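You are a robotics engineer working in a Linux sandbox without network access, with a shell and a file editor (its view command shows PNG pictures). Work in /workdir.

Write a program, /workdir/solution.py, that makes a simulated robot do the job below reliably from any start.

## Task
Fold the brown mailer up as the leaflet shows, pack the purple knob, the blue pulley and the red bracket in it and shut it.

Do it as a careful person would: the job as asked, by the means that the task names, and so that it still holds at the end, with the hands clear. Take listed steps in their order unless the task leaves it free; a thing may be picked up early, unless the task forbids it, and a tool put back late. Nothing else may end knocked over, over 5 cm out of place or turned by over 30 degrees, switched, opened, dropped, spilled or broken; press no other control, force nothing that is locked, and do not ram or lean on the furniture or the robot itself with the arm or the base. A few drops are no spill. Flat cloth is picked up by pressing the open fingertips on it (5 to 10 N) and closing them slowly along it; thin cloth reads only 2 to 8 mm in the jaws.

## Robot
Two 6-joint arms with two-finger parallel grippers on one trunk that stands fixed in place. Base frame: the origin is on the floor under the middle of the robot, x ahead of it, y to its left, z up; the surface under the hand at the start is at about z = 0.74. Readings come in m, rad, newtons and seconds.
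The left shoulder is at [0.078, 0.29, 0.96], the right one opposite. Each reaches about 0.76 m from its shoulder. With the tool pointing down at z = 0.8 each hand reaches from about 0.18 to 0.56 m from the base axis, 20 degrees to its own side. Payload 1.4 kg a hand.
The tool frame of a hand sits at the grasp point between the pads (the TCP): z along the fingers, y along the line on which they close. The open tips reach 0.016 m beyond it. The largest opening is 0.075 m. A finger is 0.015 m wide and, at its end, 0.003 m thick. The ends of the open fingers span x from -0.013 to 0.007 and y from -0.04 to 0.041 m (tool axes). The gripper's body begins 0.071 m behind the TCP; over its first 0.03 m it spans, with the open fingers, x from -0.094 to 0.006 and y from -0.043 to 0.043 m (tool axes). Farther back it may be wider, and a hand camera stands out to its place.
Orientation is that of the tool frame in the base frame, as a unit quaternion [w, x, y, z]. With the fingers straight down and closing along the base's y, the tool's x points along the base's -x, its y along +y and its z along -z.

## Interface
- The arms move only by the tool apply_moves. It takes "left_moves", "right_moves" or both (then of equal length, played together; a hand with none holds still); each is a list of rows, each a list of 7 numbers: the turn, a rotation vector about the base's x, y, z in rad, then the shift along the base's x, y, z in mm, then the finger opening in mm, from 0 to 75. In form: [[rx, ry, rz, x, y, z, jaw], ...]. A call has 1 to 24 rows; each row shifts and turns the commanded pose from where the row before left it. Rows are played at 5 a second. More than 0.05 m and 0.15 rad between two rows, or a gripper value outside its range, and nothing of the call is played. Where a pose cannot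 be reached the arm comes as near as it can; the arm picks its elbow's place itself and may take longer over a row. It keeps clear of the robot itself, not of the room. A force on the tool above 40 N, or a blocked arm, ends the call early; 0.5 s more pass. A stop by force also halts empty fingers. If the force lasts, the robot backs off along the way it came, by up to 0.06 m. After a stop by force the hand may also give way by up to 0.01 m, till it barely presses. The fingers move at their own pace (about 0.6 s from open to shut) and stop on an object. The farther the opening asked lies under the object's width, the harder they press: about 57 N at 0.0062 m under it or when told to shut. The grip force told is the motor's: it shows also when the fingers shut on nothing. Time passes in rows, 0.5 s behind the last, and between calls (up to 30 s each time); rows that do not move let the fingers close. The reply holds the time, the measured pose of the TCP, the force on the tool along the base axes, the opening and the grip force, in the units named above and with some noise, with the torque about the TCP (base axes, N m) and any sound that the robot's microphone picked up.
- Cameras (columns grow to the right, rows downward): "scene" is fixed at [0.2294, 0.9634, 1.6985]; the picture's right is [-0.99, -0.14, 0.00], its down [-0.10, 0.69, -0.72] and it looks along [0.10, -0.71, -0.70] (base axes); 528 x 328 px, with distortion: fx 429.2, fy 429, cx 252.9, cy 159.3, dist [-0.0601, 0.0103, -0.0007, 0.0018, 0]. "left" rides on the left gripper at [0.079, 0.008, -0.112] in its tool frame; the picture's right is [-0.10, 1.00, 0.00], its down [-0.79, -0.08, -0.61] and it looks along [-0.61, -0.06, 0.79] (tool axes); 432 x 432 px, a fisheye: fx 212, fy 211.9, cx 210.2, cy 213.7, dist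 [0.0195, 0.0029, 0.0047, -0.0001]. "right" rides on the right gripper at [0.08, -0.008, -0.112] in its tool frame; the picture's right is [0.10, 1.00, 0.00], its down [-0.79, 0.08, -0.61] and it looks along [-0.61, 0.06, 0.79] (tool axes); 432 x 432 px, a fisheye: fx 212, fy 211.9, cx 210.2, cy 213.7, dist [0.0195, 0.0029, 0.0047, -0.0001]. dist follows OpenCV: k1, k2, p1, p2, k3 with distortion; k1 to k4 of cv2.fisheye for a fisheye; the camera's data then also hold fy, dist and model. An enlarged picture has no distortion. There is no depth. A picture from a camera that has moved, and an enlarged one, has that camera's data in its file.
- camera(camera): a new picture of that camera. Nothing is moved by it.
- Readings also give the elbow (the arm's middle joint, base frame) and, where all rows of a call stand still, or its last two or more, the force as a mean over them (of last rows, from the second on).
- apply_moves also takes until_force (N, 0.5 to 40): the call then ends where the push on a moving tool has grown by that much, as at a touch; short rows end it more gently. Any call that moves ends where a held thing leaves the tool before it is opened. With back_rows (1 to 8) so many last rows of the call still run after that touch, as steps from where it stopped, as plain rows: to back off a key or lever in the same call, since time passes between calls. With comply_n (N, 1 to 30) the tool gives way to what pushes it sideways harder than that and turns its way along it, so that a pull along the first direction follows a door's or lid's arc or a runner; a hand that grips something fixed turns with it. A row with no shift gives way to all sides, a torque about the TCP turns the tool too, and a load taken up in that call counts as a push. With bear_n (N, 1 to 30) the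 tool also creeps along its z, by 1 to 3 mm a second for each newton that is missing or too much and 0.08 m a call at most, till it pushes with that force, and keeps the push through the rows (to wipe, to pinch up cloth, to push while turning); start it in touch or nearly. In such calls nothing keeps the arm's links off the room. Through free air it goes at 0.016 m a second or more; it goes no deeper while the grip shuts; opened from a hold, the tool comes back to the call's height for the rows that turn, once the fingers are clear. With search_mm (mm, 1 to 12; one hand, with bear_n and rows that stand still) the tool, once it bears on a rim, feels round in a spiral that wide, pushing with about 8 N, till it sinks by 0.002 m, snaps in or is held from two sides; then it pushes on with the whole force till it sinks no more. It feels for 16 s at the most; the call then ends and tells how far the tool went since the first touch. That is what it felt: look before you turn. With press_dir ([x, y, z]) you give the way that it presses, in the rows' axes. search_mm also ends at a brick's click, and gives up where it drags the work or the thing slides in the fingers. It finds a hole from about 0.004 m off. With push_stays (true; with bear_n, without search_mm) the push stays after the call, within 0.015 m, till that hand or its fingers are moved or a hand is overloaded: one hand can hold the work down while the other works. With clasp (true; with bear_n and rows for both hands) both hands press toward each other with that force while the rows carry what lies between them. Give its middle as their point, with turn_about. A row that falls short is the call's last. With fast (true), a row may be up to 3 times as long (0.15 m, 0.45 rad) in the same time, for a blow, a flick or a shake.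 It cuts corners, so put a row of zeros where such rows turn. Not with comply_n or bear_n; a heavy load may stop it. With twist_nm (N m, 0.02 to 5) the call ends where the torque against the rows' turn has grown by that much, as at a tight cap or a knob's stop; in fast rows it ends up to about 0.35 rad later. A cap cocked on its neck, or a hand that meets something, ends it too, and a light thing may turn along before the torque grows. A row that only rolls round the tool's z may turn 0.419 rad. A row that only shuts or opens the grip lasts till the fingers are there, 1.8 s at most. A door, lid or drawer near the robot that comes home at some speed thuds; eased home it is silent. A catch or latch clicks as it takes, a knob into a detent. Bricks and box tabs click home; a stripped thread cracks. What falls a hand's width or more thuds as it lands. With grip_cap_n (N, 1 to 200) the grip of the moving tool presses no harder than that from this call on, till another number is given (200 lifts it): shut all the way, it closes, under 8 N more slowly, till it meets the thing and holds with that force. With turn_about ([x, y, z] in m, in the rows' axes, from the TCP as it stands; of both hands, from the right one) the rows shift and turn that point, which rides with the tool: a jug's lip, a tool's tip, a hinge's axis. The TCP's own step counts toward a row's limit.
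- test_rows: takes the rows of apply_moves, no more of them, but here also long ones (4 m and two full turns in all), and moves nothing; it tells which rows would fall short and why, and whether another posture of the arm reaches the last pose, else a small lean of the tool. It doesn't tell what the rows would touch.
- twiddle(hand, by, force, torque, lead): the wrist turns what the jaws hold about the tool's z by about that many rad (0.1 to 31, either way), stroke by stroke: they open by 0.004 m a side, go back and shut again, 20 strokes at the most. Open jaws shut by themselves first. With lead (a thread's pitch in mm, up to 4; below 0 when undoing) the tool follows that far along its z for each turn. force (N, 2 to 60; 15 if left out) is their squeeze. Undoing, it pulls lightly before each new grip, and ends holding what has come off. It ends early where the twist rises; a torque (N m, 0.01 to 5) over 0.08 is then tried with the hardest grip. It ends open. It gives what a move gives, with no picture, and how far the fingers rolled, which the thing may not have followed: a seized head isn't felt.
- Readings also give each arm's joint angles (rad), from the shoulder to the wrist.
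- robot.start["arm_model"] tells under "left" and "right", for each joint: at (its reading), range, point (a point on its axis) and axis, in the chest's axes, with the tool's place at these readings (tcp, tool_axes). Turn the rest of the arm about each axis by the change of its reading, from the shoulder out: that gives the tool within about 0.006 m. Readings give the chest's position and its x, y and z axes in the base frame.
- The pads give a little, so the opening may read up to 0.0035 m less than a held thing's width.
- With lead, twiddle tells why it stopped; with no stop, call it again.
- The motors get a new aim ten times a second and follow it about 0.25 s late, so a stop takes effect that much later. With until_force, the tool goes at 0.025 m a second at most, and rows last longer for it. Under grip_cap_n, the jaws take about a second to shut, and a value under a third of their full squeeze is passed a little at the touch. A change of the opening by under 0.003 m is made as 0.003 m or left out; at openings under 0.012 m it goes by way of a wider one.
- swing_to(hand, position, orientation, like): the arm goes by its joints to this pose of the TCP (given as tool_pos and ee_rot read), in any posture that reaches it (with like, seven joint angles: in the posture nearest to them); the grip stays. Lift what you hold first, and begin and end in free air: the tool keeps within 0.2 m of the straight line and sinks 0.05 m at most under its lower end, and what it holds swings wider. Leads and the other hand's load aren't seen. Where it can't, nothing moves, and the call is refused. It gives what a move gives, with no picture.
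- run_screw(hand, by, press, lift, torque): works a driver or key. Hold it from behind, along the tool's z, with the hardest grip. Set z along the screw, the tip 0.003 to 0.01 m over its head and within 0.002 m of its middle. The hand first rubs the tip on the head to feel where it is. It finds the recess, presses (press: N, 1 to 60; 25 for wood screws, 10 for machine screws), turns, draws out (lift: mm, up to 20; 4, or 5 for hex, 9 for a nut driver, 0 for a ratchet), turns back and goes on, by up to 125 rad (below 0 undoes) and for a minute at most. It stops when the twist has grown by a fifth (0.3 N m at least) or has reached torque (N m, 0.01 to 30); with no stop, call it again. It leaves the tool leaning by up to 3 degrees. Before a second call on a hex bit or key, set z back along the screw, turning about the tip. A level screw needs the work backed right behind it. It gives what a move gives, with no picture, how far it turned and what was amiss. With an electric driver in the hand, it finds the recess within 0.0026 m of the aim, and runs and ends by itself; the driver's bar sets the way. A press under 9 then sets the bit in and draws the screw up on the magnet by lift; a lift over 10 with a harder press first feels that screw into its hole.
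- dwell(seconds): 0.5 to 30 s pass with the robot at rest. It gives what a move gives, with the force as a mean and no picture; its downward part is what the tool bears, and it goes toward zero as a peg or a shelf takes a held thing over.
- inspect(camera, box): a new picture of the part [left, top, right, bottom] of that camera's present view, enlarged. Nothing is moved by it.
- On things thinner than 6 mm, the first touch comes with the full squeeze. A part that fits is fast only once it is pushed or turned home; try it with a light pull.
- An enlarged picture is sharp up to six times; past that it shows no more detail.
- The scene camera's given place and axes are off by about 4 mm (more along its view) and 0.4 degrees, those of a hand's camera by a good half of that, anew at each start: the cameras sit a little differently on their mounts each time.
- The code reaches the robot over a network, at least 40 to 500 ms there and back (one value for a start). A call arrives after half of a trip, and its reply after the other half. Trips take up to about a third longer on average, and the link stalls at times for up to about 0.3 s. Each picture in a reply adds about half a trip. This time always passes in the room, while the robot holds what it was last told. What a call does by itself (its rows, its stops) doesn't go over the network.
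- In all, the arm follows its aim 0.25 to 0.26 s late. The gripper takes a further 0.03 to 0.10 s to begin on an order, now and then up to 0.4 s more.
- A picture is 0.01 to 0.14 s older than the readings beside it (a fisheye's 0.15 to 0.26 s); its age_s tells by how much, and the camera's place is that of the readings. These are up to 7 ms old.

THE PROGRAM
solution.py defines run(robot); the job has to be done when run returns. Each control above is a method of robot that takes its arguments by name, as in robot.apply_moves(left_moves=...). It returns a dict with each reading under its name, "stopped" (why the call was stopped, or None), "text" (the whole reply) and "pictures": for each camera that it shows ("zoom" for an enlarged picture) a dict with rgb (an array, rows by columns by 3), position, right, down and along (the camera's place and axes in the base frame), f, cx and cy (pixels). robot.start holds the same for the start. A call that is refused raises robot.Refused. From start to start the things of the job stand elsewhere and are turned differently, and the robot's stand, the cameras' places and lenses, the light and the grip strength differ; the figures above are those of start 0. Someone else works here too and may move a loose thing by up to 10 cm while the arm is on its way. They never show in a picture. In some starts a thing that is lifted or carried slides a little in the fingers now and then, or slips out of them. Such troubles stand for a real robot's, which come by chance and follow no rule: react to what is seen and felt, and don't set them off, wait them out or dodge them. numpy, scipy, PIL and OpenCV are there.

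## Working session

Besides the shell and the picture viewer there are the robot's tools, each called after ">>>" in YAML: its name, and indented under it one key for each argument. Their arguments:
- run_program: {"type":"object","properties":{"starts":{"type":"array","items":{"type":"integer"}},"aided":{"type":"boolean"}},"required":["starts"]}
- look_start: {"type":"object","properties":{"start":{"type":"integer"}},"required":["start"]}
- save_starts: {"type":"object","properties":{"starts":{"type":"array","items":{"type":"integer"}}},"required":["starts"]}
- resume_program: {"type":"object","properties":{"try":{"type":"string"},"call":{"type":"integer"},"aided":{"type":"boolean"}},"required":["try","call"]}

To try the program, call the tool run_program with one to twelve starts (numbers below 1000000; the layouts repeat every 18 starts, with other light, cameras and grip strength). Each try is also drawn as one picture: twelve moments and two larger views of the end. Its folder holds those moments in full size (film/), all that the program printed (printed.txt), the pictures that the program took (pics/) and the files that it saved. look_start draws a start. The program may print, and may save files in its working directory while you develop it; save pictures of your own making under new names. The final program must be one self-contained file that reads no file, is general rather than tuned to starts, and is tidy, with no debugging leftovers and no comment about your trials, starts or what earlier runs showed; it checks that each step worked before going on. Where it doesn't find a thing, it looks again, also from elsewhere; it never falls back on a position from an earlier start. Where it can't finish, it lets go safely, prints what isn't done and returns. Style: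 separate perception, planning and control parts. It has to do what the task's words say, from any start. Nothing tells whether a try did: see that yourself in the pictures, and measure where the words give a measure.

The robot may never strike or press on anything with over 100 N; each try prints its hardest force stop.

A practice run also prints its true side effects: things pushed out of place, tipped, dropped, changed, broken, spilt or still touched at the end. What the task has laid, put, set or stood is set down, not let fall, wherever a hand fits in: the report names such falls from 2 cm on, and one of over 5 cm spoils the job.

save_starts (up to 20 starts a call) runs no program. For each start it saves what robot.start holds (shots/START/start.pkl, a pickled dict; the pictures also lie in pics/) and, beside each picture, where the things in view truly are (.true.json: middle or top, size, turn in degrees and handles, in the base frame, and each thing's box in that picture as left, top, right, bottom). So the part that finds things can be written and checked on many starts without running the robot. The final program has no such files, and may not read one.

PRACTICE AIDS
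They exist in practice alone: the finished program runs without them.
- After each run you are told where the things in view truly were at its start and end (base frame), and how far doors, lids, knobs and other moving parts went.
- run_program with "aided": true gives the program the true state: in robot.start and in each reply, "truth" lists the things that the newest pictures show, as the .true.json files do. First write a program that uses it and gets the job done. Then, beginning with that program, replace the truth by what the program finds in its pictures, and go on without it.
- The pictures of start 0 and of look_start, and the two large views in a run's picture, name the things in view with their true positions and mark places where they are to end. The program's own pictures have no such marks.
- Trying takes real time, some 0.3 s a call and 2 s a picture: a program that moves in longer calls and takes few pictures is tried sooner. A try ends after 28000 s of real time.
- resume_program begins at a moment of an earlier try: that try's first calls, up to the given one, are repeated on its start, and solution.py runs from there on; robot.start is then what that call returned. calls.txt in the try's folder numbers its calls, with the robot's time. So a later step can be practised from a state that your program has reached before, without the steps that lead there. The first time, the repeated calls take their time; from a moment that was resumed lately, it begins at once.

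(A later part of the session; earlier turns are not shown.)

```bash
cd /workdir; cat dev/geo.py dev/ctl.py dev/mv.py
```

```text
import numpy as np, cv2
from scipy.spatial.transform import Rotation as Rot
np.set_printoptions(precision=3,suppress=True,linewidth=200)
TABLE=740.0
THICK=2.8
def rotv(v): return Rot.from_rotvec(np.asarray(v,float)).as_matrix()
def vec(R): return Rot.from_matrix(R).as_rotvec()
def rx(d): return rotv([np.radians(d),0,0])
def ry(d): return rotv([0,np.radians(d),0])
def rz(d): return rotv([0,0,np.radians(d)])
def pose(R=None,p=(0,0,0)):
    T=np.eye(4)
    if R is not None: T[:3,:3]=R
    T[:3,3]=p
    return T
def inv(T): return pose(T[:3,:3].T,-T[:3,:3].T@T[:3,3])
def app(T,P): return np.asarray(P,float)@T[:3,:3].T+T[:3,3]
def unit(v):
    v=np.asarray(v,float); return v/np.linalg.norm(v,axis=-1,keepdims=True)
def about(p,axis,ang):
    R=rotv(np.asarray(axis,float)*ang); p=np.asarray(p,float); return pose(R,p-R@p)
def quat(q): return Rot.from_quat([q[1],q[2],q[3],q[0]]).as_matrix()
def tool_read(r,h): return pose(quat(r[h+'_ee_rot']),1000*np.array(r[h+'_tool_pos']))

class Cam:
    def __init__(s,p):
        s.rgb=p['rgb']; s.f=np.array([p['f'],p.get('fy',p['f'])]); s.c=np.array([p['cx'],p['cy']])
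        s.model=p.get('model','pin'); s.dist=np.array(p.get('dist',[0]*5),float)
        R=np.stack([p['right'],p['down'],p['along']],1); u,_,v=np.linalg.svd(R)
        s.T=pose(u@v,1000*np.array(p['position']))
    def proj_cam(s,X):
        X=np.asarray(X,float); k=s.dist
        if s.model=='fisheye':
            r=np.maximum(np.hypot(X[...,0],X[...,1]),1e-9); t=np.arctan2(r,X[...,2]); t2=t*t
            d=t*(1+t2*(k[0]+t2*(k[1]+t2*(k[2]+t2*k[3]))))
            xy=X[...,:2]*(d/r)[...,None]
        else:
            xy=X[...,:2]/np.maximum(X[...,2:],1e-6)
            if s.model=='radial':
                x,y=xy[...,0],xy[...,1]; r2=x*x+y*y; g=1+r2*(k[0]+r2*(k[1]+r2*k[4]))
                xy=np.stack([x*g+2*k[2]*x*y+k[3]*(r2+2*x*x),y*g+k[2]*(r2+2*y*y)+2*k[3]*x*y],-1)
        return xy*s.f+s.c
    def proj(s,P,T=None): return s.proj_cam(app(inv(s.T if T is None else T),P))
    def rays(s,px):
        xy=(np.asarray(px,float)-s.c)/s.f; k=s.dist
        if s.model=='fisheye':
            d=np.maximum(np.linalg.norm(xy,axis=-1),1e-9); t=d.copy()
            for _ in range(8):
                t2=t*t; t=d/(1+t2*(k[0]+t2*(k[1]+t2*(k[2]+t2*k[3]))))
            return np.concatenate([xy*(np.sin(t)/d)[...,None],np.cos(t)[...,None]],-1)
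        g=xy.copy()
        for _ in range(6):
            X=np.concatenate([g,np.ones(g.shape[:-1]+(1,))],-1)
            g=g+xy-(s.proj_cam(X)-s.c)/s.f
        return unit(np.concatenate([g,np.ones(g.shape[:-1]+(1,))],-1))
    def on_plane(s,px,z,T=None):
        T=s.T if T is None else T
        d=s.rays(px)@T[:3,:3].T
        return T[:3,3]+d*((z-T[2,3])/d[...,2])[...,None]

# panels: name -> (parent, hinge point, hinge axis, outline)
def _panels():
    P={}
    notch=[(-120+10.5*np.sin(a),10.5*np.cos(a)) for a in np.linspace(0,np.pi,7)]
    P['floor']=(None,None,None,[(-61.5,-98.2),(61.5,-98.2),(61.5,98.2),(-61.5,98.2)])
    P['front']=('floor',(-61.5,0),(0,1),[(-61.5,-95.3),(-61.5,95.3),(-120,95.3)]+notch+[(-120,-95.3)])
    P['back']=('floor',(61.5,0),(0,-1),[(61.5,-95.3),(119.2,-95.3),(119.2,95.3),(61.5,95.3)])
    P['lid']=('back',(119,0),(0,-1),[(119.2,-87.3),(238.6,-87.3),(238.6,87.3),(119.2,87.3)])
    arc=[(269+22*np.sin(a),-60.7-22*np.cos(a)) for a in np.linspace(0,np.pi/2,5)]
    P['tuck']=('lid',(238.6,0),(0,-1),[(238.6,-82.7)]+arc+[(u,-v) for u,v in arc[::-1]]+[(238.6,82.7)])
    for n,s in (('L',1),('R',-1)):
        m=lambda pts:[(u,s*v) for u,v in (pts if s>0 else pts[::-1])]
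        ear=[(64.8,95),(117.3,95),(115.3,127.8),(101.7,152.5),(68.7,152.5),(64.8,148.5)]
        P['bear'+n]=('back',(0,s*95),(s,0),m(ear))
        P['fear'+n]=('front',(0,s*95),(s,0),m([(-u-0.3,v) for u,v in ear[::-1]]))
        P['outer'+n]=('floor',(0,s*98.3),(s,0),m([(-61.5,98.2),(61.5,98.2),(63,103.5),(63,156.4),(-63,156.4),(-63,103.5)]))
        P['top'+n]=('outer'+n,(0,s*156.4),(s,0),m([(-58.7,156.4),(58.7,156.4),(58.7,163),(-58.7,163)]))
        P['inner'+n]=('top'+n,(0,s*163),(s,0),m([(-58.7,163),(58.7,163),(56,219),(44,219),(42,222.3),(22.7,222.3),(21,219),(-21,219),(-22.7,222.3),(-42,222.3),(-44,219),(-56,219)]))
        P['wing'+n]=('lid',(0,s*87),(s,0),m([(122,87.3),(231.7,87.3),(215,136),(172.7,136),(157.7,128.5),(144.3,120),(134.3,112),(127.7,103.5),(123.7,95)]))
    return {k:(a,b,c,np.array(d,float)) for k,(a,b,c,d) in P.items()}
PANELS=_panels()
TRUE={'front':'front wall','back':'back wall','lid':'lid','tuck':'tuck flap'}
for n,w in (('L','left'),('R','right')):
    TRUE.update({'bear'+n:w+' back ear','fear'+n:w+' front ear','outer'+n:w+' outer wall','top'+n:w+' wall top','inner'+n:w+' inner wall','wing'+n:w+' lid wing'})
def panel_poses(ang):
    """box frame: origin on the table under the floor's middle; panels lie z=0..THICK"""
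    T={}
    for k,(par,p,ax,_) in PANELS.items():
        T[k]=np.eye(4) if par is None else T[par]@about([p[0],p[1],THICK/2],[ax[0],ax[1],0],np.radians(ang.get(k,0)))
    return T
def truth_box(things):
    for t in things:
        if t['name']=='brown mailer':
            yaw=(t['yaw']+90+90)%180-90
            return pose(rz(yaw),[1000*t['centre'][0],1000*t['centre'][1],TABLE])
def outline_samples(step=6):
    pts=[];nrm=[]
    polys=[p[3].astype('f4') for p in PANELS.values()]
    for k,(_,_,_,poly) in PANELS.items():
        for a,b in zip(poly,np.roll(poly,-1,0)):
            L=np.linalg.norm(b-a)
            if L<8: continue
            d=(b-a)/L; n=np.array([d[1],-d[0]]); m=max(1,int((L-4)/step))
            for t in (np.arange(m)+.5)/m:
                p=a+d*(2+t*(L-4))
                if all(cv2.pointPolygonTest(q,tuple(map(float,p+n*o)),False)<0 for q in polys for o in (2,5,9)):
                    pts.append([*p,THICK]);nrm.append([*n,0])
    return np.array(pts),np.array(nrm)

class Kin:
    def __init__(s,model,chest=(0,0,960)):
        idx=[0,1,3,4,5,6]; s.idx=idx
        s.q0=np.array(model['at'])[idx]; s.rng=np.array(model['range'])[idx]
        s.pt=1000*np.array(model['point'])[idx]+chest; s.ax=unit(np.array(model['axis'])[idx])
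        R=np.array(model['tool_axes']).T; u,_,v=np.linalg.svd(R)
        s.T0=pose(u@v,1000*np.array(model['tcp'])+chest)
    def chain(s,q):
        T=np.eye(4); pts=[];axs=[]
        for i in range(6):
            pts.append(app(T,s.pt[i])); axs.append(T[:3,:3]@s.ax[i])
            T=T@about(s.pt[i],s.ax[i],q[i]-s.q0[i])
        return T@s.T0,np.array(pts),np.array(axs)
    def fk(s,q): return s.chain(q)[0]
    def jac(s,q):
        T,p,a=s.chain(q)
        return T,np.concatenate([np.cross(a,T[:3,3]-p),a],1).T
    def ik(s,T,q=None,it=40,rng=None,at=(0,0,16.)):
        """nearest joints; at a limit the point `at` is kept and the turn gives way. Returns q, mm short, degrees short"""
        q=(s.q0 if q is None else np.array(q)).copy(); rng=s.rng if rng is None else rng; q=np.clip(q,*rng.T)
        W=np.array([1,1,1,25,25,25.]); goal=app(T,at)
        for _ in range(it):
            F,p,a=s.chain(q); tip=app(F,at); J=np.concatenate([np.cross(a,tip-p),a],1).T*W[:,None]
            e=np.r_[goal-tip,vec(T[:3,:3]@F[:3,:3].T)]*W; free=np.ones(6,bool)
            for _ in range(3):
                dq=np.zeros(6); A=J[:,free]; dq[free]=np.linalg.solve(A.T@A+2*np.eye(free.sum()),A.T@e)
                hit=((q<=rng[:,0]+1e-9)&(dq<0))|((q>=rng[:,1]-1e-9)&(dq>0))
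                if not hit.any(): break
                free&=~hit
            if np.abs(dq).max()<2e-5: break
            q=np.clip(q+dq*min(1,0.25/np.abs(dq).max()),*rng.T)
        return q,(np.linalg.norm(e[:3]),np.degrees(np.linalg.norm(e[3:])/25))
from geo import *
from pnp import *
from scipy.optimize import least_squares
import pickle,time,os
DOWN=np.array([[-1.,0,0],[0,1,0],[0,0,-1]])
HANDS=('left','right'); SIDE={'left':1,'right':-1}
TIP=16.
def lerp(A,B,t):
    return pose(rotv(t*vec(B[:3,:3]@A[:3,:3].T))@A[:3,:3],A[:3,3]+t*(B[:3,3]-A[:3,3]))
def nsteps(A,B,mm=40,rad=0.13):
    return max(1,int(np.ceil(max(np.linalg.norm(B[:3,3]-A[:3,3])/mm,np.linalg.norm(vec(B[:3,:3]@A[:3,:3].T))/rad))))
P6=lambda x:pose(rotv(np.radians(x[3:])),x[:3])
class Arm:
    SAG=np.array([0,0.05,0.05,0.6,1.4,0])
    SIG=np.array([.3,.3,.4,4,4,4, 20,20,20,.6,.6,1.5, 2,2,4,.3,.3,.4])
    def __init__(s,start,h):
        s.h=h; s.kin=Kin(start['arm_model'][h]); s.x=np.zeros(18); s.obs=[]
        rd=tool_read(start,h); s.M=inv(rd)@Cam(start['pictures'][h]).T
        s.cmd=rd.copy(); s.q=s.kin.ik(rd)[0]; s.jaw=75.; s.goal=rd.copy(); s.qg=s.q.copy()
        s.lag=np.radians([.35,.8,.8,.6,.45,.45]); s.dir=np.zeros(6); s.bias=np.zeros(6); s.apply(s.x)
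    def apply(s,x):
        s.x=x; b=pose(None,s.kin.pt[0]); s.base=b@P6(x[6:12])@inv(b); s.mount=s.M@P6(x[12:])
    def gt(s,q):
        T,p,a=s.kin.chain(q)
        c=np.array([(p[1]+p[2])/2,(p[2]+p[3])/2,(p[3]+p[4])/2,p[4],app(T,[-40,0,-110])]); m=np.array([1.4,1,.45,.4,.75])*9.81e-3
        d=c[None]-p[:,None]; t=(-d[...,1]*a[:,None,0]+d[...,0]*a[:,None,1])*m
        return np.sum(t*(np.arange(1,6)[None]>=np.arange(6)[:,None]),1)
    def off(s,q): return np.radians(s.x[:6]+s.SAG*s.gt(q))
    def true(s,q=None):
        q=s.q if q is None else q
        return s.base@s.kin.fk(q+s.off(q))
    def solve(s,T,q):
        for _ in range(2):
            o=s.off(q); qt,e=s.kin.ik(inv(s.base)@T,q+o,rng=s.kin.rng+o[:,None]+[0.05,-0.05]); q=qt-o
        return q,e
    def fit(s):
        G=[np.radians(s.SAG*s.gt(q)) for q,_ in s.obs]
        def res(x):
            s.apply(x); r=[]
            for (q,C),g in zip(s.obs,G):
                F=s.base@s.kin.fk(q+np.radians(x[:6])+g); T=C@inv(s.mount)
                r.append(np.r_[(T[:3,3]-F[:3,3])/1.0,np.degrees(vec(T[:3,:3]@F[:3,:3].T))/0.2])
            return np.r_[np.ravel(r),x/s.SIG]
        o=least_squares(res,s.x,x_scale=s.SIG); s.apply(o.x)
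        s.goal=s.true(s.qg)
        return o.fun[:-18].reshape(-1,6)
class Ctl:
    def __init__(s,robot):
        s.robot=robot; s.start=s.r=robot.start; s.arm={h:Arm(robot.start,h) for h in HANDS}; s.calls=0; s.truth={}; s.seen(robot.start); s.trace=[]; s.npic=0; s.pic=robot.start['pictures']['left']
    def __getstate__(s):
        d={k:v for k,v in s.__dict__.items() if k not in('robot','start','trace')}; d['r']={k:v for k,v in s.r.items() if k!='pictures'}; return d
    def auto(s):
        if s.robot: os.makedirs('ck',exist_ok=True); pickle.dump(s,open(f'ck/{s.calls}.pkl','wb'))
    def save(s,name):
        if s.robot: pickle.dump(s,open(f'ck_{name}.pkl','wb'))
        s.log('CHECKPOINT',name,'call',s.calls)
    @staticmethod
    def load(robot,path):
        s=pickle.load(open(path,'rb')); s.robot=robot; s.trace=[]; return s
    def log(s,*a):
        with open('log.txt' if s.robot else '/dev/stdout','a') as f: print(f"[{s.calls} t={s.r.get('t',0):.0f} w={time.strftime('%M:%S')}]",*a,file=f)
    def seen(s,r):
        s.fresh=[]
        for t in r.get('truth',[]): s.truth[t['name']]=t; s.fresh.append(t['name'])
    def angles(s,*names):
        return {k:round(s.truth['brown mailer '+v]['now'],1) for k,v in TRUE.items() if 'brown mailer '+v in s.fresh and (k in names or (not names and abs(s.truth['brown mailer '+v]['now'])>0.5))}
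    def boxnow(s):
        t=s.truth['brown mailer']; return (t['centre'],t['yaw'],t['tilt'])
    def call(s,name,**kw):
        if s.robot is None:
            s.calls+=1
            for a in s.arm.values(): a.q=a.qg.copy()
            return dict(s.r,pictures={c:s.pic for c in ('left','right','scene','zoom')},stopped=None)
        r=getattr(s.robot,name)(**kw); s.calls+=1; s.seen(r)
        if 't' in r:
            s.r=r
            for h,a in s.arm.items(): a.q=a.kin.ik(tool_read(r,h),np.array(r[h+'_joint angles'])[a.kin.idx])[0]
            extra={k:v for k,v in r.items() if k not in('stopped','text','t','truth','pictures','chest position','chest axes') and not k.startswith(('left_','right_')) and 'joints allow' not in k and 'so far' not in k}
            if r['stopped'] or extra: s.log('!!',r['stopped'] or extra)
            if r['stopped'] and 'now the measured' in r['stopped']:
                for h,a in s.arm.items():
                    if h+'_moves' in kw: a.cmd=tool_read(r,h); a.qg=a.q.copy(); a.goal=a.true()
        return r
    def play(s,paths,ff=True,**opt):
        """paths: hand -> list of (true pose, jaw)"""
        n=max(len(p) for p in paths.values()); rows={}
        for h,p in paths.items():
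            a=s.arm[h]; p=list(p)+[p[-1]]*(n-len(p)); rows[h]=[]; ref=a.q.copy(); q=a.qg; worst=(1,None)
            for T,jaw in p:
                q,e=a.solve(T,q)
                if e[0]>3: raise RuntimeError(f'IK short {h} {e} {np.degrees(q)} {T[:3,3]}')
                if e[1]>worst[0]: worst=(round(e[1]),np.round(np.degrees(q)))
                d=q-ref; mv=np.abs(d)>np.radians(0.12); a.dir=np.where(mv,np.sign(d),a.dir*0.8); ref=np.where(mv,q,ref)
                qc=np.clip(q+(a.lag*a.dir if ff else 0)+a.bias,*a.kin.rng.T); C=a.kin.fk(qc); a.qc=qc
                turn=vec(C[:3,:3]@a.cmd[:3,:3].T); sh=C[:3,3]-a.cmd[:3,3]
                k=min(1,0.148/max(np.linalg.norm(turn),1e-9),49.5/max(np.linalg.norm(sh),1e-9)); turn*=k; sh*=k
                a.cmd=pose(rotv(turn)@a.cmd[:3,:3],a.cmd[:3,3]+sh)
                rows[h].append([*map(float,turn),*map(float,sh),float(jaw)])
            a.goal,a.jaw,a.qg=p[-1][0],p[-1][1],q
            if worst[0]>1: s.log('IK lean',h,worst)
        for k in range(0,n,24):
            r=s.call('apply_moves',**{h+'_moves':v[k:k+24] for h,v in rows.items()},**opt)
            if r['stopped']: break
        s.auto()
        return r
    def line(s,h,T,jaw=None,mm=35,rad=0.11,frm=None):
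        a=s.arm[h]; A=a.goal if frm is None else frm; n=nsteps(A,T,mm,rad)
        return [(lerp(A,T,(k+1)/n),a.jaw if jaw is None else jaw) for k in range(n)]
    def via(s,h,Ts,jaw=None,mm=35,rad=0.11):
        out=[]; A=s.arm[h].goal
        for T in Ts: out+=s.line(h,T,jaw,mm,rad,A); A=T
        return out
    def go(s,h,*Ts,jaw=None,mm=35,rad=0.11,**opt): return s.play({h:s.via(h,Ts,jaw,mm,rad)},**opt)
    def err(s,h):
        a=s.arm[h]; return app(a.true(),[0,0,TIP])-app(a.goal,[0,0,TIP])
    def look(s,h):
        return Cam(s.call('camera',camera=h)['pictures'][h])
    def snap(s,name,cam='scene',at=None,half=45):
        if at is None: p=s.call('camera',camera=cam)['pictures'][cam]
        else:
            c=s.scene if cam=='scene' else None
            x,y=c.proj(at); x=np.clip(x,half*1.6,528-half*1.6); y=np.clip(y,half,328-half)
            p=s.call('inspect',camera=cam,box=[int(x-half*1.6),int(y-half),int(x+half*1.6),int(y+half)])['pictures']['zoom']
        if s.robot is None: return p
        s.npic+=1; im=p['rgb'][:,:,::-1].copy(); cv2.putText(im,name,(4,16),0,0.55,(0,255,255),1,cv2.LINE_AA); cv2.imwrite(f's_{s.npic:03d}_{name}.png',im); return p
    def calib_shot(s,h,cam=None):
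        a=s.arm[h]; cam=cam or s.look(h)
        if s.robot is None: return
        q=a.kin.ik(cam.T@inv(a.M),a.q)[0]
< truncated lines 271-296 >
...[:,None,:2]-a; t=np.clip((w*d).sum(-1)/(d*d).sum(-1),0,1)
    e=np.linalg.norm(w-t[...,None]*d,axis=-1).min(1)
    cross=((w[...,1]<0)!=(w[...,1]<d[:,1]))&(w[...,0]<d[:,0]*w[...,1]/np.where(d[:,1]==0,1e-9,d[:,1]))
    e[cross.sum(1)%2==1]=0
    return np.hypot(e,np.maximum(np.abs(P[:,2]-THICK/2)-THICK/2,0))
def cloud(C,h,T,jaw):
    a=C.arm[h]; q,e=a.solve(T,a.kin.ik(T,np.radians([30,30,90,50,90,0]))[0]); T=a.true(q); H=hand_points(jaw)
    A=app(a.base,arm_points(a.kin,q+a.off(q)))
    return np.concatenate([app(T,H),A]),np.r_[H[:,2],np.full(len(A),-300)],q,e
def check(C,tag,ang,**hs):
    out=[tag]; cl={}
    PT=panel_poses(ang)
    for h,(T,jaw) in hs.items():
        P,z,q,e=cloud(C,h,T,jaw); cl[h]=P; far=z<-15
        d={k:poly_dist(app(inv(C.B@PT[k]),P[far]),v[3]).min() for k,v in PANELS.items()}
        pl=np.hypot(np.maximum(P[:,0]-160,0),np.maximum(P[:,2]-850,0)).min()
        out.append(f"{h[0]} q{np.round(np.degrees(q)).astype(int).tolist()} e{e[1]:.0f} tbl{P[far,2].min()-TABLE:.0f} plat{pl:.0f} "+' '.join(f'{k}:{v:.0f}' for k,v in d.items() if v<15))
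    if len(cl)==2: out.append(f"hh{cKDTree(cl['left']).query(cl['right'])[0].min():.0f}")
    print(' | '.join(out))
def render(C,ang,views=((200,30),(270,20),(180,89)),size=420,**hs):
    PT=panel_poses(ang); ims=[]
    for az,el in views:
        V=np.array([[0,1,0],[0,0,-1],[-1,0,0]])@ry(el)@rz(-az); im=np.full((size,size,3),255,np.uint8); sc=size/620; items=[]
        pr=lambda P:(P-[40,0,90])@V.T*sc+[size/2,size/2,0]
        for k,v in PANELS.items():
            Q=pr(app(PT[k],np.c_[v[3],np.full(len(v[3]),THICK/2)])); cv2.fillPoly(im,[np.int32(Q[:,:2])],(170,205,230)); items.append(Q)
        for Q in items: cv2.polylines(im,[np.int32(Q[:,:2])],True,(30,60,110),1)
        for h,(T,jaw) in hs.items():
            for p in pr(app(inv(C.B),cloud(C,h,T,jaw)[0])): cv2.circle(im,(int(p[0]),int(p[1])),0,(0,0,200) if h=='left' else (200,0,0),1)
        ims.append(im)
    return np.hstack(ims)
def HR(yaw,side=0,fore=0):
    """yaw: azimuth of the blade's back; fore: tip leans toward the blade's back; side: tip leans to its left (tool +y)"""
    return rz(yaw)@rx(side)@ry(-fore)@DOWN
def hp(C,p,yaw,side=0,fore=0,y=0,x=None):
    if x is None: x=4 if fore>3 else -7 if fore<-3 else -1.5
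    return C.B@tip_pose(HR(yaw,side,fore),p,(x,y,TIP))
def route(C,h,pts,mm=12,rad=0.08):
    """pts: (T,jaw[,mm])"""
    a=C.arm[h]; A,j0=a.goal,a.jaw; out=[]
    for p in pts:
        T,j=p[0],p[1]; n=nsteps(A,T,p[2] if len(p)>2 else mm,rad)
        out+=[(lerp(A,T,(k+1)/n),j0+(j-j0)*(k+1)/n) for k in range(n)]; A,j0=T,j
    return out
def fork(C,H,az,a,r,lean,J,flip=1,dz=0,fore=0):
    """outer pad's tip edge at angle a, radius r from hinge point H; az: outward azimuth"""
    o=rz(az)[:,0]; p=np.asarray(H,float)+r*(np.cos(np.radians(a))*o+[0,0,np.sin(np.radians(a))])+[0,0,dz]
    return hp(C,p,az-90*flip,-lean*flip,fore,flip*J/2),J
from geo import *
from pnp import *
from body import *
from ctl import Arm, lerp, nsteps, DOWN, HANDS, SIDE, TIP, poly_dist
from scipy.spatial import cKDTree
import pickle,time,os
from collections import namedtuple
OTHER={'left':'right','right':'left'}
STIFF=np.array([80,80,80,10,10,10.])
Aim=namedtuple('Aim','T jaw push step')
def attitude(yaw,lean=(0,0)):
    return rotv(np.radians([-lean[1],lean[0],0]))@rz(yaw)@DOWN
def low_corner(R,jaw):
    return min((R@[x,y,TIP])[2] for x in(-7,4) for y in(-jaw/2-2.5,jaw/2+2.5))
def aim(B,s,p,yaw=0,lean=(0,0),jaw=0,finger=0,push=(0,0,0),step=30):
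    """p: fingertip in the box frame as the left hand sees it (s=-1 mirrors); z is that of the tip's lowest corner"""
    m=np.array([1,s,1]); R=attitude(s*yaw,(lean[0],s*lean[1])); f=s*finger
    at=np.array([-1.5,f*jaw/2,TIP]); ys=(at[1],at[1]+2.5*f) if f else (-jaw/2-2.5,jaw/2+2.5)
    t=np.array(p,float)*m-R@at; t[2]=p[2]-min((R@[x,y,TIP])[2] for x in(-7,4) for y in ys)
    return Aim(B@pose(R,t),jaw,B[:3,:3]@(np.array(push,float)*m),step)
class Mv:
    def __init__(s,robot):
        s.robot=robot; s.start=s.r=robot.start; s.arm={h:Arm(robot.start,h) for h in HANDS}; s.calls=0; s.truth={}; s.seen(robot.start); s.npic=0; s.pic=robot.start['pictures']['left']; s.fix()
    def fix(s):
        for a in s.arm.values():
            if not hasattr(a,'push'): a.push=np.zeros(3)
        if not hasattr(s,'ang'): s.ang={}
        if not hasattr(s,'fresh'): s.fresh=[]
    def __getstate__(s):
        d={k:v for k,v in s.__dict__.items() if k not in('robot','start','trace','f')}; d['r']={k:v for k,v in s.r.items() if k!='pictures'}; return d
    def auto(s):
        if s.robot: os.makedirs('ck',exist_ok=True); pickle.dump(s,open(f'ck/{s.calls}.pkl','wb'))
    @staticmethod
    def load(robot,run,call=None):
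        import glob
        d=glob.glob(f'/workdir/runs/{run:03d}_*')[0]
        o=pickle.load(open(f'{d}/ck/{call}.pkl' if call else f'{d}/ck_cal.pkl','rb')); s=Mv.__new__(Mv); s.__dict__.update(o.__dict__); s.robot=robot or None; s.fix(); return s
    def log(s,*a):
        if s.robot:
            with open('log.txt','a') as f: print(f"[{s.calls} t{s.r.get('t',0):.0f}]",*a,file=f)
    def seen(s,r):
        if 'truth' in r: s.fresh=[]
        for t in r.get('truth',[]): s.truth[t['name']]=t; s.fresh.append(t['name'])
    def angles(s):
        A={k:round(s.truth['brown mailer '+v]['now']) for k,v in TRUE.items() if 'brown mailer '+v in s.fresh}
        if 'brown mailer' in s.fresh:
            I=inv(truth_box([s.truth['brown mailer']]))
            for k,kids,sg in (('back',('lid','bearL','bearR'),1),('front',('fearL','fearR'),-1)):
                for c in kids:
                    if k not in A and c in A: p=app(I,1000*np.array(s.truth['brown mailer '+TRUE[c]]['pivot'])); A[k]=round(np.degrees(np.arctan2(p[2]-1.4,sg*p[0]-61.5)))
        return A
    def call(s,name,**kw):
        if s.robot is None:
            s.calls+=1
            for a in s.arm.values(): a.q=a.qg.copy()
            return dict(s.r,pictures={c:s.pic for c in ('left','right','scene','zoom')},stopped=None)
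        r=getattr(s.robot,name)(**kw); s.calls+=1; s.seen(r)
        if 't' in r:
            s.r=r
            for h,a in s.arm.items(): a.q=a.kin.ik(tool_read(r,h),np.array(r[h+'_joint angles'])[a.kin.idx])[0]
            extra={k:v for k,v in r.items() if k not in('stopped','text','t','truth','pictures','chest position','chest axes') and not k.startswith(('left_','right_')) and 'joints allow' not in k and 'so far' not in k}
            if r['stopped'] or extra: s.log('!!',r['stopped'] or '',extra)
            if r['stopped'] and 'now the measured' in r['stopped']:
                for h,a in s.arm.items():
                    if True: a.cmd=tool_read(r,h); a.qg=a.q.copy(); a.goal=a.true(); a.push=np.zeros(3)
        s.auto()
        return r
    def rows(s,h,aims):
        a=s.arm[h]; A=Aim(a.goal,a.jaw,a.push,0); out=[]
        for b in aims:
            n=max(nsteps(A.T,b.T,b.step,0.11),int(np.ceil(np.linalg.norm(b.push-A.push)/6)),int(np.ceil(abs(b.jaw-A.jaw)/25)))
            for t in np.arange(1,n+1)/n: out.append((lerp(A.T,b.T,t),A.jaw+(b.jaw-A.jaw)*t,A.push+(b.push-A.push)*t))
            A=b
        return out
    def move(s,aims,tag='',wait=0,ang={},**opt):
        paths={h:s.rows(h,v) for h,v in aims.items()}
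        n=max(len(p) for p in paths.values())+wait; rows={}; Q={}
        for h,p in paths.items():
            a=s.arm[h]; p=p+[p[-1]]*(n-len(p)); rows[h]=[]; ref=a.qg.copy(); q=a.qg; worst=(1,None); Q[h]=[]
            for T,jaw,push in p:
                q,e=a.solve(T,q); Q[h].append((q,jaw))
                if e[0]>3: raise RuntimeError(f'IK short {h} {e} {np.degrees(q)} {T[:3,3]}')
                if e[1]>worst[0]: worst=(round(e[1]),np.round(np.degrees(q)))
                d=q-ref; mv=np.abs(d)>np.radians(0.12); a.dir=np.where(mv,np.sign(d),a.dir*0.8); ref=np.where(mv,q,ref)
                F,pt,ax=a.kin.chain(q); bias=np.cross(ax,app(F,[0,0,TIP])-pt)@push/1000/STIFF
                C=a.kin.fk(np.clip(q+a.lag*a.dir+bias,*a.kin.rng.T))
                turn=vec(C[:3,:3]@a.cmd[:3,:3].T); sh=C[:3,3]-a.cmd[:3,3]
                k=min(1,0.148/max(np.linalg.norm(turn),1e-9),49.5/max(np.linalg.norm(sh),1e-9)); turn*=k; sh*=k
                a.cmd=pose(rotv(turn)@a.cmd[:3,:3],a.cmd[:3,3]+sh)
                rows[h].append([*map(float,turn),*map(float,sh),float(jaw)])
            a.goal,a.jaw,a.push=p[-1]; a.qg=q
            if worst[0]>1: s.log('IK lean',h,worst) if s.robot else print('   IK lean',h,worst)
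        if s.robot is None: s.clear(tag,Q,n,ang)
        s.ang={**s.ang,**ang}
        for k in range(0,n,24):
            if s.robot and any(np.any(a.push) for a in s.arm.values()):
                t=s.call('test_rows',**{h+'_moves':v[k:k+24] for h,v in rows.items()})['text']
                if 'fall short' in t: s.log('TEST',tag,t); raise RuntimeError(t)
            r=s.call('apply_moves',**{h+'_moves':v[k:k+24] for h,v in rows.items()},**opt)
            if 'out of reach' in r['text']: raise RuntimeError('out of reach')
            if r['stopped']: break
        if tag and s.robot: s.status(tag,*aims)
        return r
    def cloud(s,h,q,jaw):
        a=s.arm[h]; H=hand_points(jaw); A=app(a.base,arm_points(a.kin,q+a.off(q)))
        return np.concatenate([app(a.true(q),H),A]),np.r_[H[:,2],np.full(len(A),-300)]
    def clear(s,tag,Q,n,ang):
        from fast import Hand,report,brief
        m={}; old=dict(s.ang)
        for i in sorted(set(range(0,n,2))|{n-1}):
            A={**old,**{k:old.get(k,0)+(v-old.get(k,0))*(i+1)/n for k,v in ang.items()}}
            HS=[Hand(h,s.arm[h].true(q),jaw) for h in HANDS for q,jaw in [Q[h][i] if h in Q else (s.arm[h].qg,s.arm[h].jaw)]]
            B=s.B@pose(None,[0,0,A.get('lift',0)])@about([61.5,0,THICK/2],[0,1,0],np.radians(A.get('tilt',0)))@about([-61.5,0,THICK/2],[0,-1,0],np.radians(A.get('pitch',0))); A['front']=A.get('front',0)
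            rep=report(B,A,HS,touch=getattr(s,'touch',()))
            for h in Q:
                P=Hand(h,s.arm[h].kin.fk(Q[h][i][0]),Q[h][i][1]).points(); rep[h[0]+'.platR']=np.hypot(np.maximum(P[:,0]-160,0),np.maximum(P[:,2]-850,0)).min()-10
            for k,v in rep.items():
                if v<m.get(k,(1e9,))[0] and not(k[1]=='.' and {'l':'left','r':'right'}[k[0]] not in Q and '/' not in k): m[k]=(v,i)
        if tag in os.environ.get('V','').split(',') and tag:
            s.ang=A; s.render(tag,{H.h:H.points() for H in HS})
        best={}
        for k,(v,i) in sorted(m.items(),key=lambda t:t[1][0]):
            g=k[:2]+k.split('/')[-1] if '/' in k else k[:2] if k[:2]=='hh' else k
            if v<(16 if k[:2]=='hh' else 6 if 'joint' in k else 10): best.setdefault(g,f'{k}:{v:.0f}@{i}')
        if best or os.environ.get('Q'): print(f'{tag or "-"} n{n}',*best.values(),*[np.round(np.degrees(Q[h][-1][0])).astype(int).tolist() for h in Q if os.environ.get('Q')])
    def dwell(s,t,tag=''):
        s.call('dwell',seconds=t)
        if tag and s.robot: s.status(tag)
    def err(s,h):
        a=s.arm[h]; return app(a.true(),[0,0,TIP])-app(a.goal,[0,0,TIP])
    def level(s,h,z=0):
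        """the lowest fingertip corner rests at height z over the table"""
        if s.robot is None: return
        a=s.arm[h]; T=a.true(); d=T[2,3]+low_corner(T[:3,:3],a.jaw)-TABLE-z
        a.x=a.x.copy(); a.x[8]-=d; a.apply(a.x); a.goal=a.true(a.qg); s.log('level',h,round(d,1)); s.auto()
    def status(s,tag,*hs):
        f=lambda v:','.join(f'{x:.0f}' for x in v); R=s.B[:3,:3].T
        o=' '.join(f"{h[0]}:e({f(R@s.err(h))}) F({f(R@s.r[h+'_wrist_force'])})"+(f" r({f(R@np.degrees(vec(s.arm[h].true()[:3,:3]@s.arm[h].goal[:3,:3].T)))})" if np.degrees(np.linalg.norm(vec(s.arm[h].true()[:3,:3]@s.arm[h].goal[:3,:3].T)))>2 else '')+(f" w{1000*s.r[h+'_grip_width']:.1f}" if abs(1000*s.r[h+'_grip_width']-s.arm[h].jaw)>1.5 else '') for h in hs)
        t=s.truth['brown mailer']; b=inv(s.B)@truth_box([t]); A=s.angles(); old=s.__dict__.setdefault('shown',{})
        ch={k:v for k,v in A.items() if abs(v-old.get(k,0))>1}; old.update(ch)
        s.log(tag,o,' '.join(f'{k}={v}' for k,v in ch.items()),f"box({f(b[:2,3])},{np.degrees(vec(b[:3,:3])[2]):.0f})",f"tilt{t['tilt']}" if t['tilt'] else '')
    def locate(s):
        if s.robot: s.B=truth_box([s.truth['brown mailer']]); s.auto()
    def look(s,h): return Cam(s.call('camera',camera=h)['pictures'][h])
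    def snap(s,name,at=(0,0,30),half=55):
        if s.robot is None: return
        x,y=s.scene.proj(app(s.B,at)); x=np.clip(x,half*1.5,528-half*1.5); y=np.clip(y,half,328-half)
        p=s.call('inspect',camera='scene',box=[int(x-half*1.5),int(y-half),int(x+half*1.5),int(y+half)])['pictures']['zoom']
        s.npic+=1; im=p['rgb'][:,:,::-1].copy(); cv2.putText(im,f'{s.calls} {name}',(4,16),0,0.55,(0,255,255),1,cv2.LINE_AA); cv2.imwrite(f's_{s.npic:03d}_{name}.png',im)
    def peek(s,name,h,at=None,half=45):
        """enlarged hand picture round a box-frame point (default: that hand's tip)"""
        if s.robot is None: return
        a=s.arm[h]; P=app(a.true(),[0,0,TIP]) if at is None else app(s.B,at); cam=Cam(s.pic)
        x,y=np.clip(cam.proj(P,a.true()@a.mount),[half*1.5,half],[432-half*1.5,432-half])
        p=s.call('inspect',camera=h,box=[int(x-half*1.5),int(y-half),int(x+half*1.5),int(y+half)])['pictures']['zoom']
        s.npic+=1; im=p['rgb'][:,:,::-1].copy(); im=(255*(im/255)**0.7).astype(np.uint8); cv2.putText(im,f'{s.calls} {name}',(4,16),0,0.55,(0,255,255),1,cv2.LINE_AA); cv2.imwrite(f's_{s.npic:03d}_{name}.png',im)
    def shot(s,name,h):
        if s.robot is None: return
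        p=s.call('camera',camera=h)['pictures'][h]; s.npic+=1; im=(255*(p['rgb'][::-1,::-1,::-1]/255)**0.8).astype(np.uint8).copy()
        cv2.putText(im,f'{s.calls} {name} {h}',(4,16),0,0.55,(0,255,255),1,cv2.LINE_AA); cv2.imwrite(f's_{s.npic:03d}_{name}.png',im)
        a=s.arm[h]; pickle.dump(dict(pic=p,cam=a.true()@a.mount,B=s.B,truth=dict(s.truth),fresh=s.fresh,hands={k:(b.true(),b.jaw) for k,b in s.arm.items()},h=h),open(f'v_{s.npic:03d}_{name}.pkl','wb'))
    def render(s,tag,cl,views=((180,5),(270,5),(180,89)),size=400):
        PT=panel_poses({**s.ang,**getattr(s,'show',{})}); ims=[]
        for az,el in views:
            V=np.array([[0,1,0],[0,0,-1],[-1,0,0]])@ry(el)@rz(-az); im=np.full((size,size,3),255,np.uint8); sc=size/640
            pr=lambda P:(P-[0,0,130 if el<45 else 0])@V.T*sc+[size/2,size/2,0]
            Qs=[pr(app(PT[k],np.c_[v[3],np.full(len(v[3]),THICK/2)])) for k,v in PANELS.items()]
            for Q in Qs: cv2.fillPoly(im,[np.int32(Q[:,:2])],(170,205,230))
            for Q in Qs: cv2.polylines(im,[np.int32(Q[:,:2])],True,(30,60,110),1)
            for h,P in cl.items():
                for p in pr(app(inv(s.B),P)): cv2.circle(im,(int(p[0]),int(p[1])),0,(0,0,200) if h=='left' else (200,0,0),1)
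            cv2.putText(im,tag,(4,16),0,0.5,(0,0,0),1); ims.append(im)
        s.pics=getattr(s,'pics',[])+[np.hstack(ims)]; cv2.imwrite('/workdir/view/a.png',np.vstack(s.pics))
```

```bash
cd /workdir; sed -n 128,162p dev/ctl.py; cat dev/pnp.py dev/fast.py dev/body.py
```

```text
        if s.robot is None: return
        q=a.kin.ik(cam.T@inv(a.M),a.q)[0]
        Tcb,n,e=fit_flat(cam,inv(a.true(q)@a.mount)@s.B)
        C=s.B@inv(Tcb); d=(C@inv(a.mount))[:3,3]-a.true(q)[:3,3]
        if n>60 and e<0.3: a.obs.append((q,C)); r=a.fit()
        s.log('calib',h,n,round(e,2),'pred err',np.round(d,1),np.round(a.x,1))
def tip_pose(R,p,at=(0,0,TIP)):
    return pose(R,np.asarray(p,float)-R@np.asarray(at,float))
def hand_R(yaw,lean=0,to=0):
    """yaw: where the blade's back points (0 = ahead); the tip is leaned by lean degrees toward azimuth to"""
    return rz(to)@ry(-lean)@rz(-to)@rz(yaw)@DOWN
PARK={'left':pose(rz(-20)@DOWN,[300,330,1020]),'right':pose(rz(20)@DOWN,[300,-330,1020])}
def calibrate(C):
    for h in HANDS: C.calib_shot(h,Cam(C.start['pictures'][h]))
    views=[((20,110,120),-10,25,-90),((10,120,110),-90,10,0),((30,130,130),-60,45,-80),((20,100,130),-30,8,180),((60,110,120),30,25,0)]
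    for p,yaw,lean,to in views:
        C.play({h:C.line(h,pose(hand_R(s*yaw,lean,s*to),app(C.B,np.array(p)*[1,s,1]))) for h,s in SIDE.items()})
        for h in HANDS: C.calib_shot(h)
def status(C,tag,*hs):
    s=' '.join(f"{h[0]}:tip{np.round(app(inv(C.B)@C.arm[h].true(),[0,0,TIP]),1)} err{np.round(C.B[:3,:3].T@C.err(h),1)} F{np.round(C.B[:3,:3].T@C.r[h+'_wrist_force'])}" for h in hs)
    t=C.truth['brown mailer']; b=inv(C.B)@truth_box([t])
    C.log(tag,s,C.angles(),'box',np.round(b[:2,3]),round(np.degrees(vec(b[:3,:3])[2])),t['tilt'])
def bp(C,p,yaw,lean=0,to=0,at=(0,0,TIP)):
    return C.B@tip_pose(hand_R(yaw,lean,to),p,at)
from body import *
from scipy.spatial import cKDTree
def poly_dist(P,poly):
    a=poly; d=np.roll(poly,-1,0)-a; w=P[:,None,:2]-a; t=np.clip((w*d).sum(-1)/(d*d).sum(-1),0,1)
    e=np.linalg.norm(w-t[...,None]*d,axis=-1).min(1)
    cross=((w[...,1]<0)!=(w[...,1]<d[:,1]))&(w[...,0]<d[:,0]*w[...,1]/np.where(d[:,1]==0,1e-9,d[:,1]))
    e[cross.sum(1)%2==1]=0
    return np.hypot(e,np.maximum(np.abs(P[:,2]-THICK/2)-THICK/2,0))
def cloud(C,h,T,jaw):
    a=C.arm[h]; q,e=a.solve(T,a.kin.ik(T,np.radians([30,30,90,50,90,0]))[0]); T=a.true(q); H=hand_points(jaw)
    A=app(a.base,arm_points(a.kin,q+a.off(q)))
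from geo import *
OP,ON=outline_samples()
def sample(img,xy):
    return cv2.remap(img,xy[...,0].astype('f4'),xy[...,1].astype('f4'),cv2.INTER_LINEAR,borderMode=cv2.BORDER_CONSTANT)
def edge_hits(cam,img,P,N,Tcb,reach):
    X=app(Tcb,P); p=cam.proj_cam(X); d=np.cross(N,[0,0,1]); t=cam.proj_cam(app(Tcb,P+d))-p; t=unit(t); n=np.stack([t[:,1],-t[:,0]],1)
    n*=np.sign(np.sum(n*(cam.proj_cam(app(Tcb,P+N))-p),1))[:,None]
    o=np.arange(-reach-4,reach+4.01,0.5)
    S=sample(img,p[:,None]+n[:,None]*o[None,:,None])
    R=S[...,0]; hue=(S[...,0]-S[...,1])/(S[...,0]+S[...,1]+10); yel=(S[...,1]-S[...,2])/(S[...,1]+S[...,2]+10)
    g=(R[:,6:-10]-R[:,10:-6]); card=(hue[:,:-16]>0.02)&(hue[:,:-16]<0.25)&(yel[:,:-16]>0.05); green=hue[:,16:]<-0.06
    g=g*card*green; k=g.argmax(1); i=np.arange(len(k)); ok=(g[i,k]>12)&(k>0)&(k<g.shape[1]-1)
    G=(R[:,6:-10]-R[:,10:-6]); k=np.clip(k,1,g.shape[1]-2); a,b,c=G[i,k-1],G[i,k],G[i,k+1]
    off=o[8:-8][k]+0.5*np.clip(0.5*(a-c)/np.minimum(a-2*b+c,-1e-6),-1,1)
    return ok,p+n*off[:,None],n
def fit_flat(cam,Tcb,reaches=(25,20,12,8,5,3,3)):
    img=cv2.GaussianBlur(cam.rgb.astype('f4'),(0,0),0.7)
    for reach in reaches:
        ok,q,n=edge_hits(cam,img,OP,ON,Tcb,reach)
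        P,q,n=OP[ok],q[ok],n[ok]
        if len(P)<15: return Tcb,0,9
        for _ in range(4):
            f=lambda x:np.sum((cam.proj_cam(app(Tcb@pose(rotv(x[3:]/200),x[:3]),P))-q)*n,1)
            r=f(np.zeros(6)); J=np.stack([(f(e*.01)-r)/.01 for e in np.eye(6)],1)
            w=1/(1+(r/(0.25*reach))**2)
            x=-np.linalg.solve(J.T@(J*w[:,None])+1e-3*reach*np.eye(6),J.T@(w*r))
            Tcb=Tcb@pose(rotv(x[3:]/200),x[:3])
    return Tcb,len(P),np.median(np.abs(r))
def draw(cam,Tcb,ang={},scale=2,im=None,col=(0,255,255)):
    if im is None: im=cv2.resize(cam.rgb[:,:,::-1],None,fx=scale,fy=scale,interpolation=cv2.INTER_CUBIC)
    T=panel_poses(ang)
    for k,(_,_,_,poly) in PANELS.items():
        pts=np.concatenate([np.linspace(a,b,6)[:-1] for a,b in zip(poly,np.roll(poly,-1,0))])
        px=(cam.proj_cam(app(Tcb@T[k],np.c_[pts,np.full(len(pts),THICK)]))+.5)*scale-.5
        cv2.polylines(im,[np.clip(px*8,-1e5,1e5).astype(np.int32)],True,col,1,cv2.LINE_AA,3)
    return im
if __name__=='__main__':
    import pickle,json
    for s in range(18):
        d=pickle.load(open(f'shots/{s}/start.pkl','rb'))
        th=sum([json.load(open(f'shots/{s}/pics/000_{c}.true.json'))['things'] for c in ['scene','left','right']],[])
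        B=truth_box(th)
        for h in ['left','right']:
            cam=Cam(d['pictures'][h]); Tcb,n,e=fit_flat(cam,inv(cam.T)@B)
            C=B@inv(Tcb); D=C@inv(cam.T); tool=tool_read(d,h)
            print(s,h,n,round(e,2),'cam err',C[:3,3]-cam.T[:3,3],'rot',np.degrees(vec(D[:3,:3])),'tcp err',(D@tool)[:3,3]-tool[:3,3])
"""analytic IK + signed clearances (box frame, left-hand view)"""
from mv import *
from scipy.spatial import ConvexHull
RNG=np.array([[-148,173],[-88,118],[2,175],[-88,88],[2,178],[-118,118.]])
L2=264.; L3=np.hypot(245,60); A3=np.arctan2(60,245)
def ik_left(T):
    """T in the base frame for the left arm. returns q (deg), shoulder, elbow, j4, W, axis5, axis4, reach margin"""
    W=app(T,[-44,0,-166.3]); az=np.arctan2(W[1]-300,W[0]-60); er=np.array([np.cos(az),np.sin(az),0]); et=np.array([-er[1],er[0],0]); ez=np.array([0,0,1.])
    z=T[:3,2]; phi=np.arctan2(z[2],z@er); yaw=np.arcsin(np.clip(z@et,-1,1))
    if phi>1.6: phi-=2*np.pi
    d=np.cos(phi)*er+np.sin(phi)*ez; up=-np.sin(phi)*er+np.cos(phi)*ez
    J4=W-74*d; S=np.array([60,300,960.])+20*er; w=J4-S; r,hh=w@er,w[2]; D=np.hypot(r,hh)
    c=np.clip((D*D+L2*L2-L3*L3)/(2*D*L2),-1,1); e2=np.arctan2(hh,r)+np.arccos(c); E=S+L2*(np.cos(e2)*er+np.sin(e2)*ez)
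    e3=np.arctan2((J4-E)[2],(J4-E)@er)-A3
    x=T[:3,0]; q6=np.arctan2(-x@np.cross(up,z),-x@up)
    q=np.degrees([-az,np.pi/2-e2,e2-e3,e3-phi,np.pi/2+yaw,q6])
    return q,S,E,J4,W,up,et,L2+L3-D
def hull(P):
    e=ConvexHull(P).equations; return np.unique(np.round(e,4),axis=0)
_F=hull(FINGER)
def sd_box(P,x,y,z):
    lo=np.array([x[0],y[0],z[0]]); hi=np.array([x[1],y[1],z[1]]); d=np.maximum(lo-P,P-hi)
    return np.linalg.norm(np.maximum(d,0),axis=1)+np.minimum(d.max(1),0)
def sd_cyl(P,a,b,r):
    a=np.asarray(a,float); d=np.asarray(b,float)-a; L=np.linalg.norm(d); d=d/L; t=(P-a)@d; rad=np.linalg.norm(P-a-t[:,None]*d,axis=1)-r; ax=np.abs(t-L/2)-L/2
    return np.hypot(np.maximum(rad,0),np.maximum(ax,0))+np.minimum(np.maximum(rad,ax),0)
class Hand:
    def __init__(s,h,T,jaw):
        s.h,s.T,s.jaw=h,T,jaw; M=np.eye(4) if h=='left' else np.diag([1,-1,1,1.])
        s.q,*g,s.reach=ik_left(M@T@M); S,E,J4,W,up,et=[v*np.diag(M)[:3] for v in g]; s.W=W
        s.cyl={'j5':(W+20*up,W+85*up,31),'j4':(J4-35*et,J4+35*et,33),'l4':(J4,W+45*up,25),'fore':(E,J4,33),'elb':(E-45*et,E+45*et,40)}
    def margin(s): return min(np.min(s.q-RNG[:,0]),np.min(RNG[:,1]-s.q),s.reach/2)
    def parts(s,P):
        Q=app(inv(s.T),P); o={}
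        for n,sg in (('f+',1),('f-',-1)):
            A=Q*[1,sg,1]-[0,s.jaw/2,0]; o[n]=(A@_F[:,:3].T+_F[:,3]).max(1)
            o['rail'+n[1]]=sd_box(A,(-92,6),(-46,36),(-71,-61))
        o['palm']=sd_box(Q,(-96,8),(-45,45),(-96,-71)); o['tube']=sd_cyl(Q,(-44,0,-96),(-44,0,-196),30)
        o['cam']=np.minimum(sd_box(Q,(-14,75),(-14,14),(-128,-116)),sd_box(Q,(66,98),(-24,24),(-138,-100)))
        for k,c in s.cyl.items(): o[k]=sd_cyl(P,*c)
        return o
    def points(s):
        from body import _tube
        return np.concatenate([app(s.T,hand_points(s.jaw)[::2])]+[_tube(*c,24) for c in s.cyl.values()])
def _samples(poly,step=12):
    E=[a+(b-a)*t for a,b in zip(poly,np.roll(poly,-1,0)) for t in np.arange(0,1,step/max(np.linalg.norm(b-a),step))]
    lo,hi=poly.min(0),poly.max(0); G=[(u,v) for u in np.arange(lo[0]+8,hi[0]-4,16) for v in np.arange(lo[1]+8,hi[1]-4,16) if cv2.pointPolygonTest(poly.astype('f4'),(float(u),float(v)),False)>0]
    P=np.array(E+G); return np.c_[P,np.full(len(P),THICK/2)]
SAMP={k:_samples(v[3]) for k,v in PANELS.items()}
def box_cloud(B,ang):
    PT=panel_poses(ang); return np.concatenate([app(B@PT[k],v) for k,v in SAMP.items()]),np.concatenate([[k]*len(v) for k,v in SAMP.items()])
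def report(B,ang,hands,touch=(),cloud=None):
    """name -> clearance; fingers may touch the panels in `touch` and the floor"""
    P,lab=cloud or box_cloud(B,ang); o={}; pts={}; ok=np.isin(lab,list(touch)+['floor'])|(P[:,2]<TABLE+3)
    for H in hands:
        c=H.h[0]; o[c+'.joint']=H.margin(); pts[H.h]=Q=H.points()
        for k,d in H.parts(P).items():
            if k[0]=='f' and len(k)==2: d=np.where(ok,99,d+4)
            i=d.argmin(); o[f'{c}.{k}/{lab[i]}']=d[i]-1.4
        Z=app(inv(H.T),Q)[:,2]; o[c+'.tbl']=Q[Z<-25,2].min()-TABLE
        o[c+'.plat']=np.hypot(np.maximum(Q[:,0]-160,0),np.maximum(Q[:,2]-850,0)).min()-10
    if len(hands)==2:
        for k,d in hands[0].parts(pts[hands[1].h]).items(): o['hh.'+k]=d.min()-4
    return o
def brief(o,lim=15): return ' '.join(f'{k}:{v:.0f}' for k,v in sorted(o.items(),key=lambda t:t[1]) if v<lim)
def search(f,x0,sig,lo,hi,n=40,pop=24,seed=0):
    g=np.random.default_rng(seed); m=np.array(x0,float); s=np.array(sig,float); best=(f(m),m)
    for it in range(n):
        X=np.clip(m+s*g.standard_normal((pop,len(m))),lo,hi); v=np.array([f(x) for x in X]); i=np.argsort(-v)[:pop//4]
        if v[i[0]]>best[0]: best=(v[i[0]],X[i[0]])
        s=0.75*s+0.25*np.sqrt(((X[i]-m)**2).mean(0)); m=X[i].mean(0)
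    return best
def soft(vals,t=3):
    v=np.array(list(vals)); return v.min()-t*np.log(np.exp(-(v-v.min())/t).sum())
def std(x=395,y=0,yaw=0): return pose(rz(yaw),[x,y,TABLE])
def hand(B,h,p,**kw):
    a=aim(B,SIDE[h],p,**kw); return Hand(h,a.T,a.jaw)
if __name__=='__main__':
    C=Mv.load(None,27,53); g=np.random.default_rng(0)
    for h in HANDS:
        for _ in range(3):
            q=np.radians([20,20,90,40,90,0]+g.uniform(-40,40,6)); H=Hand(h,C.arm[h].kin.fk(q),0); print(h,np.round(H.q-np.degrees(q),1))
    t=time.time(); B=std(); cl=box_cloud(B,dict(back=80))
    for _ in range(20): o=report(B,None,[hand(B,'left',(-120,0,0),yaw=-90,lean=(0,20)),hand(B,'right',(20,30,3),yaw=-90,lean=(0,36))],cloud=cl)
    print((time.time()-t)/20,brief(o))
from geo import *
def _box(x,y,z,step=14):
    g=[np.linspace(a,b,max(2,int(np.ceil((b-a)/step))+1)) for a,b in (x,y,z)]
    P=np.stack(np.meshgrid(*g,indexing='ij'),-1); m=np.ones(P.shape[:3],bool); m[1:-1,1:-1,1:-1]=False
    return P[m]
def _tube(a,b,r,step=16):
    a,b=np.array(a,float),np.array(b,float); d=unit(b-a); e=unit(np.cross(d,[0.31,0.57,0.76])); f=np.cross(d,e)
    t=np.linspace(0,2*np.pi,max(6,int(2*np.pi*r/step)),endpoint=False); ring=r*(np.cos(t)[:,None]*e+np.sin(t)[:,None]*f)
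    n=max(2,int(np.linalg.norm(b-a)/step)+2)
    return np.concatenate([(np.linspace(a,b,n)[:,None]+ring).reshape(-1,3),[a,b]])
def _finger():
    z=np.array([16,8,0,-10,-20,-30,-41,-47,-60.]); back=np.array([-7,-15,-23,-32,-42,-52,-70,-92,-92.]); th=np.array([2.5,4,5.5,9,13,18,22,24,24])
    return np.array([(x,y,zz) for zz,b,t in zip(z,back,th) for x in np.linspace(b,5,int((5-b)/10)+2) for y in (0,t)])
FINGER=_finger()
PALM=np.concatenate([_box((-96,8),(-45,45),(-96,-71)),_tube((-44,0,-96),(-44,0,-196),30),_box((-14,75),(-14,14),(-128,-116)),_box((66,98),(-24,24),(-138,-100))])
RAIL=_box((-92,6),(-46,36),(-71,-61),20)
def hand_points(jaw):
    f=np.concatenate([FINGER,RAIL])+[0,jaw/2,0]
    return np.concatenate([f,f*[1,-1,1],PALM])
def arm_points(kin,q):
    T,p,a=kin.chain(q); W=app(T,[-44,0,-166]); d=unit(p[4]-W)
    return np.concatenate([_tube(W+20*d,W+85*d,31,22),_tube(p[3]-35*a[3],p[3]+35*a[3],33,22),_tube(p[3],W+45*d,25,22),_tube(p[2],p[3],33,30),_tube(p[2]-45*a[2],p[2]+45*a[2],40,30),_tube(p[1],p[2],35,30)])
```

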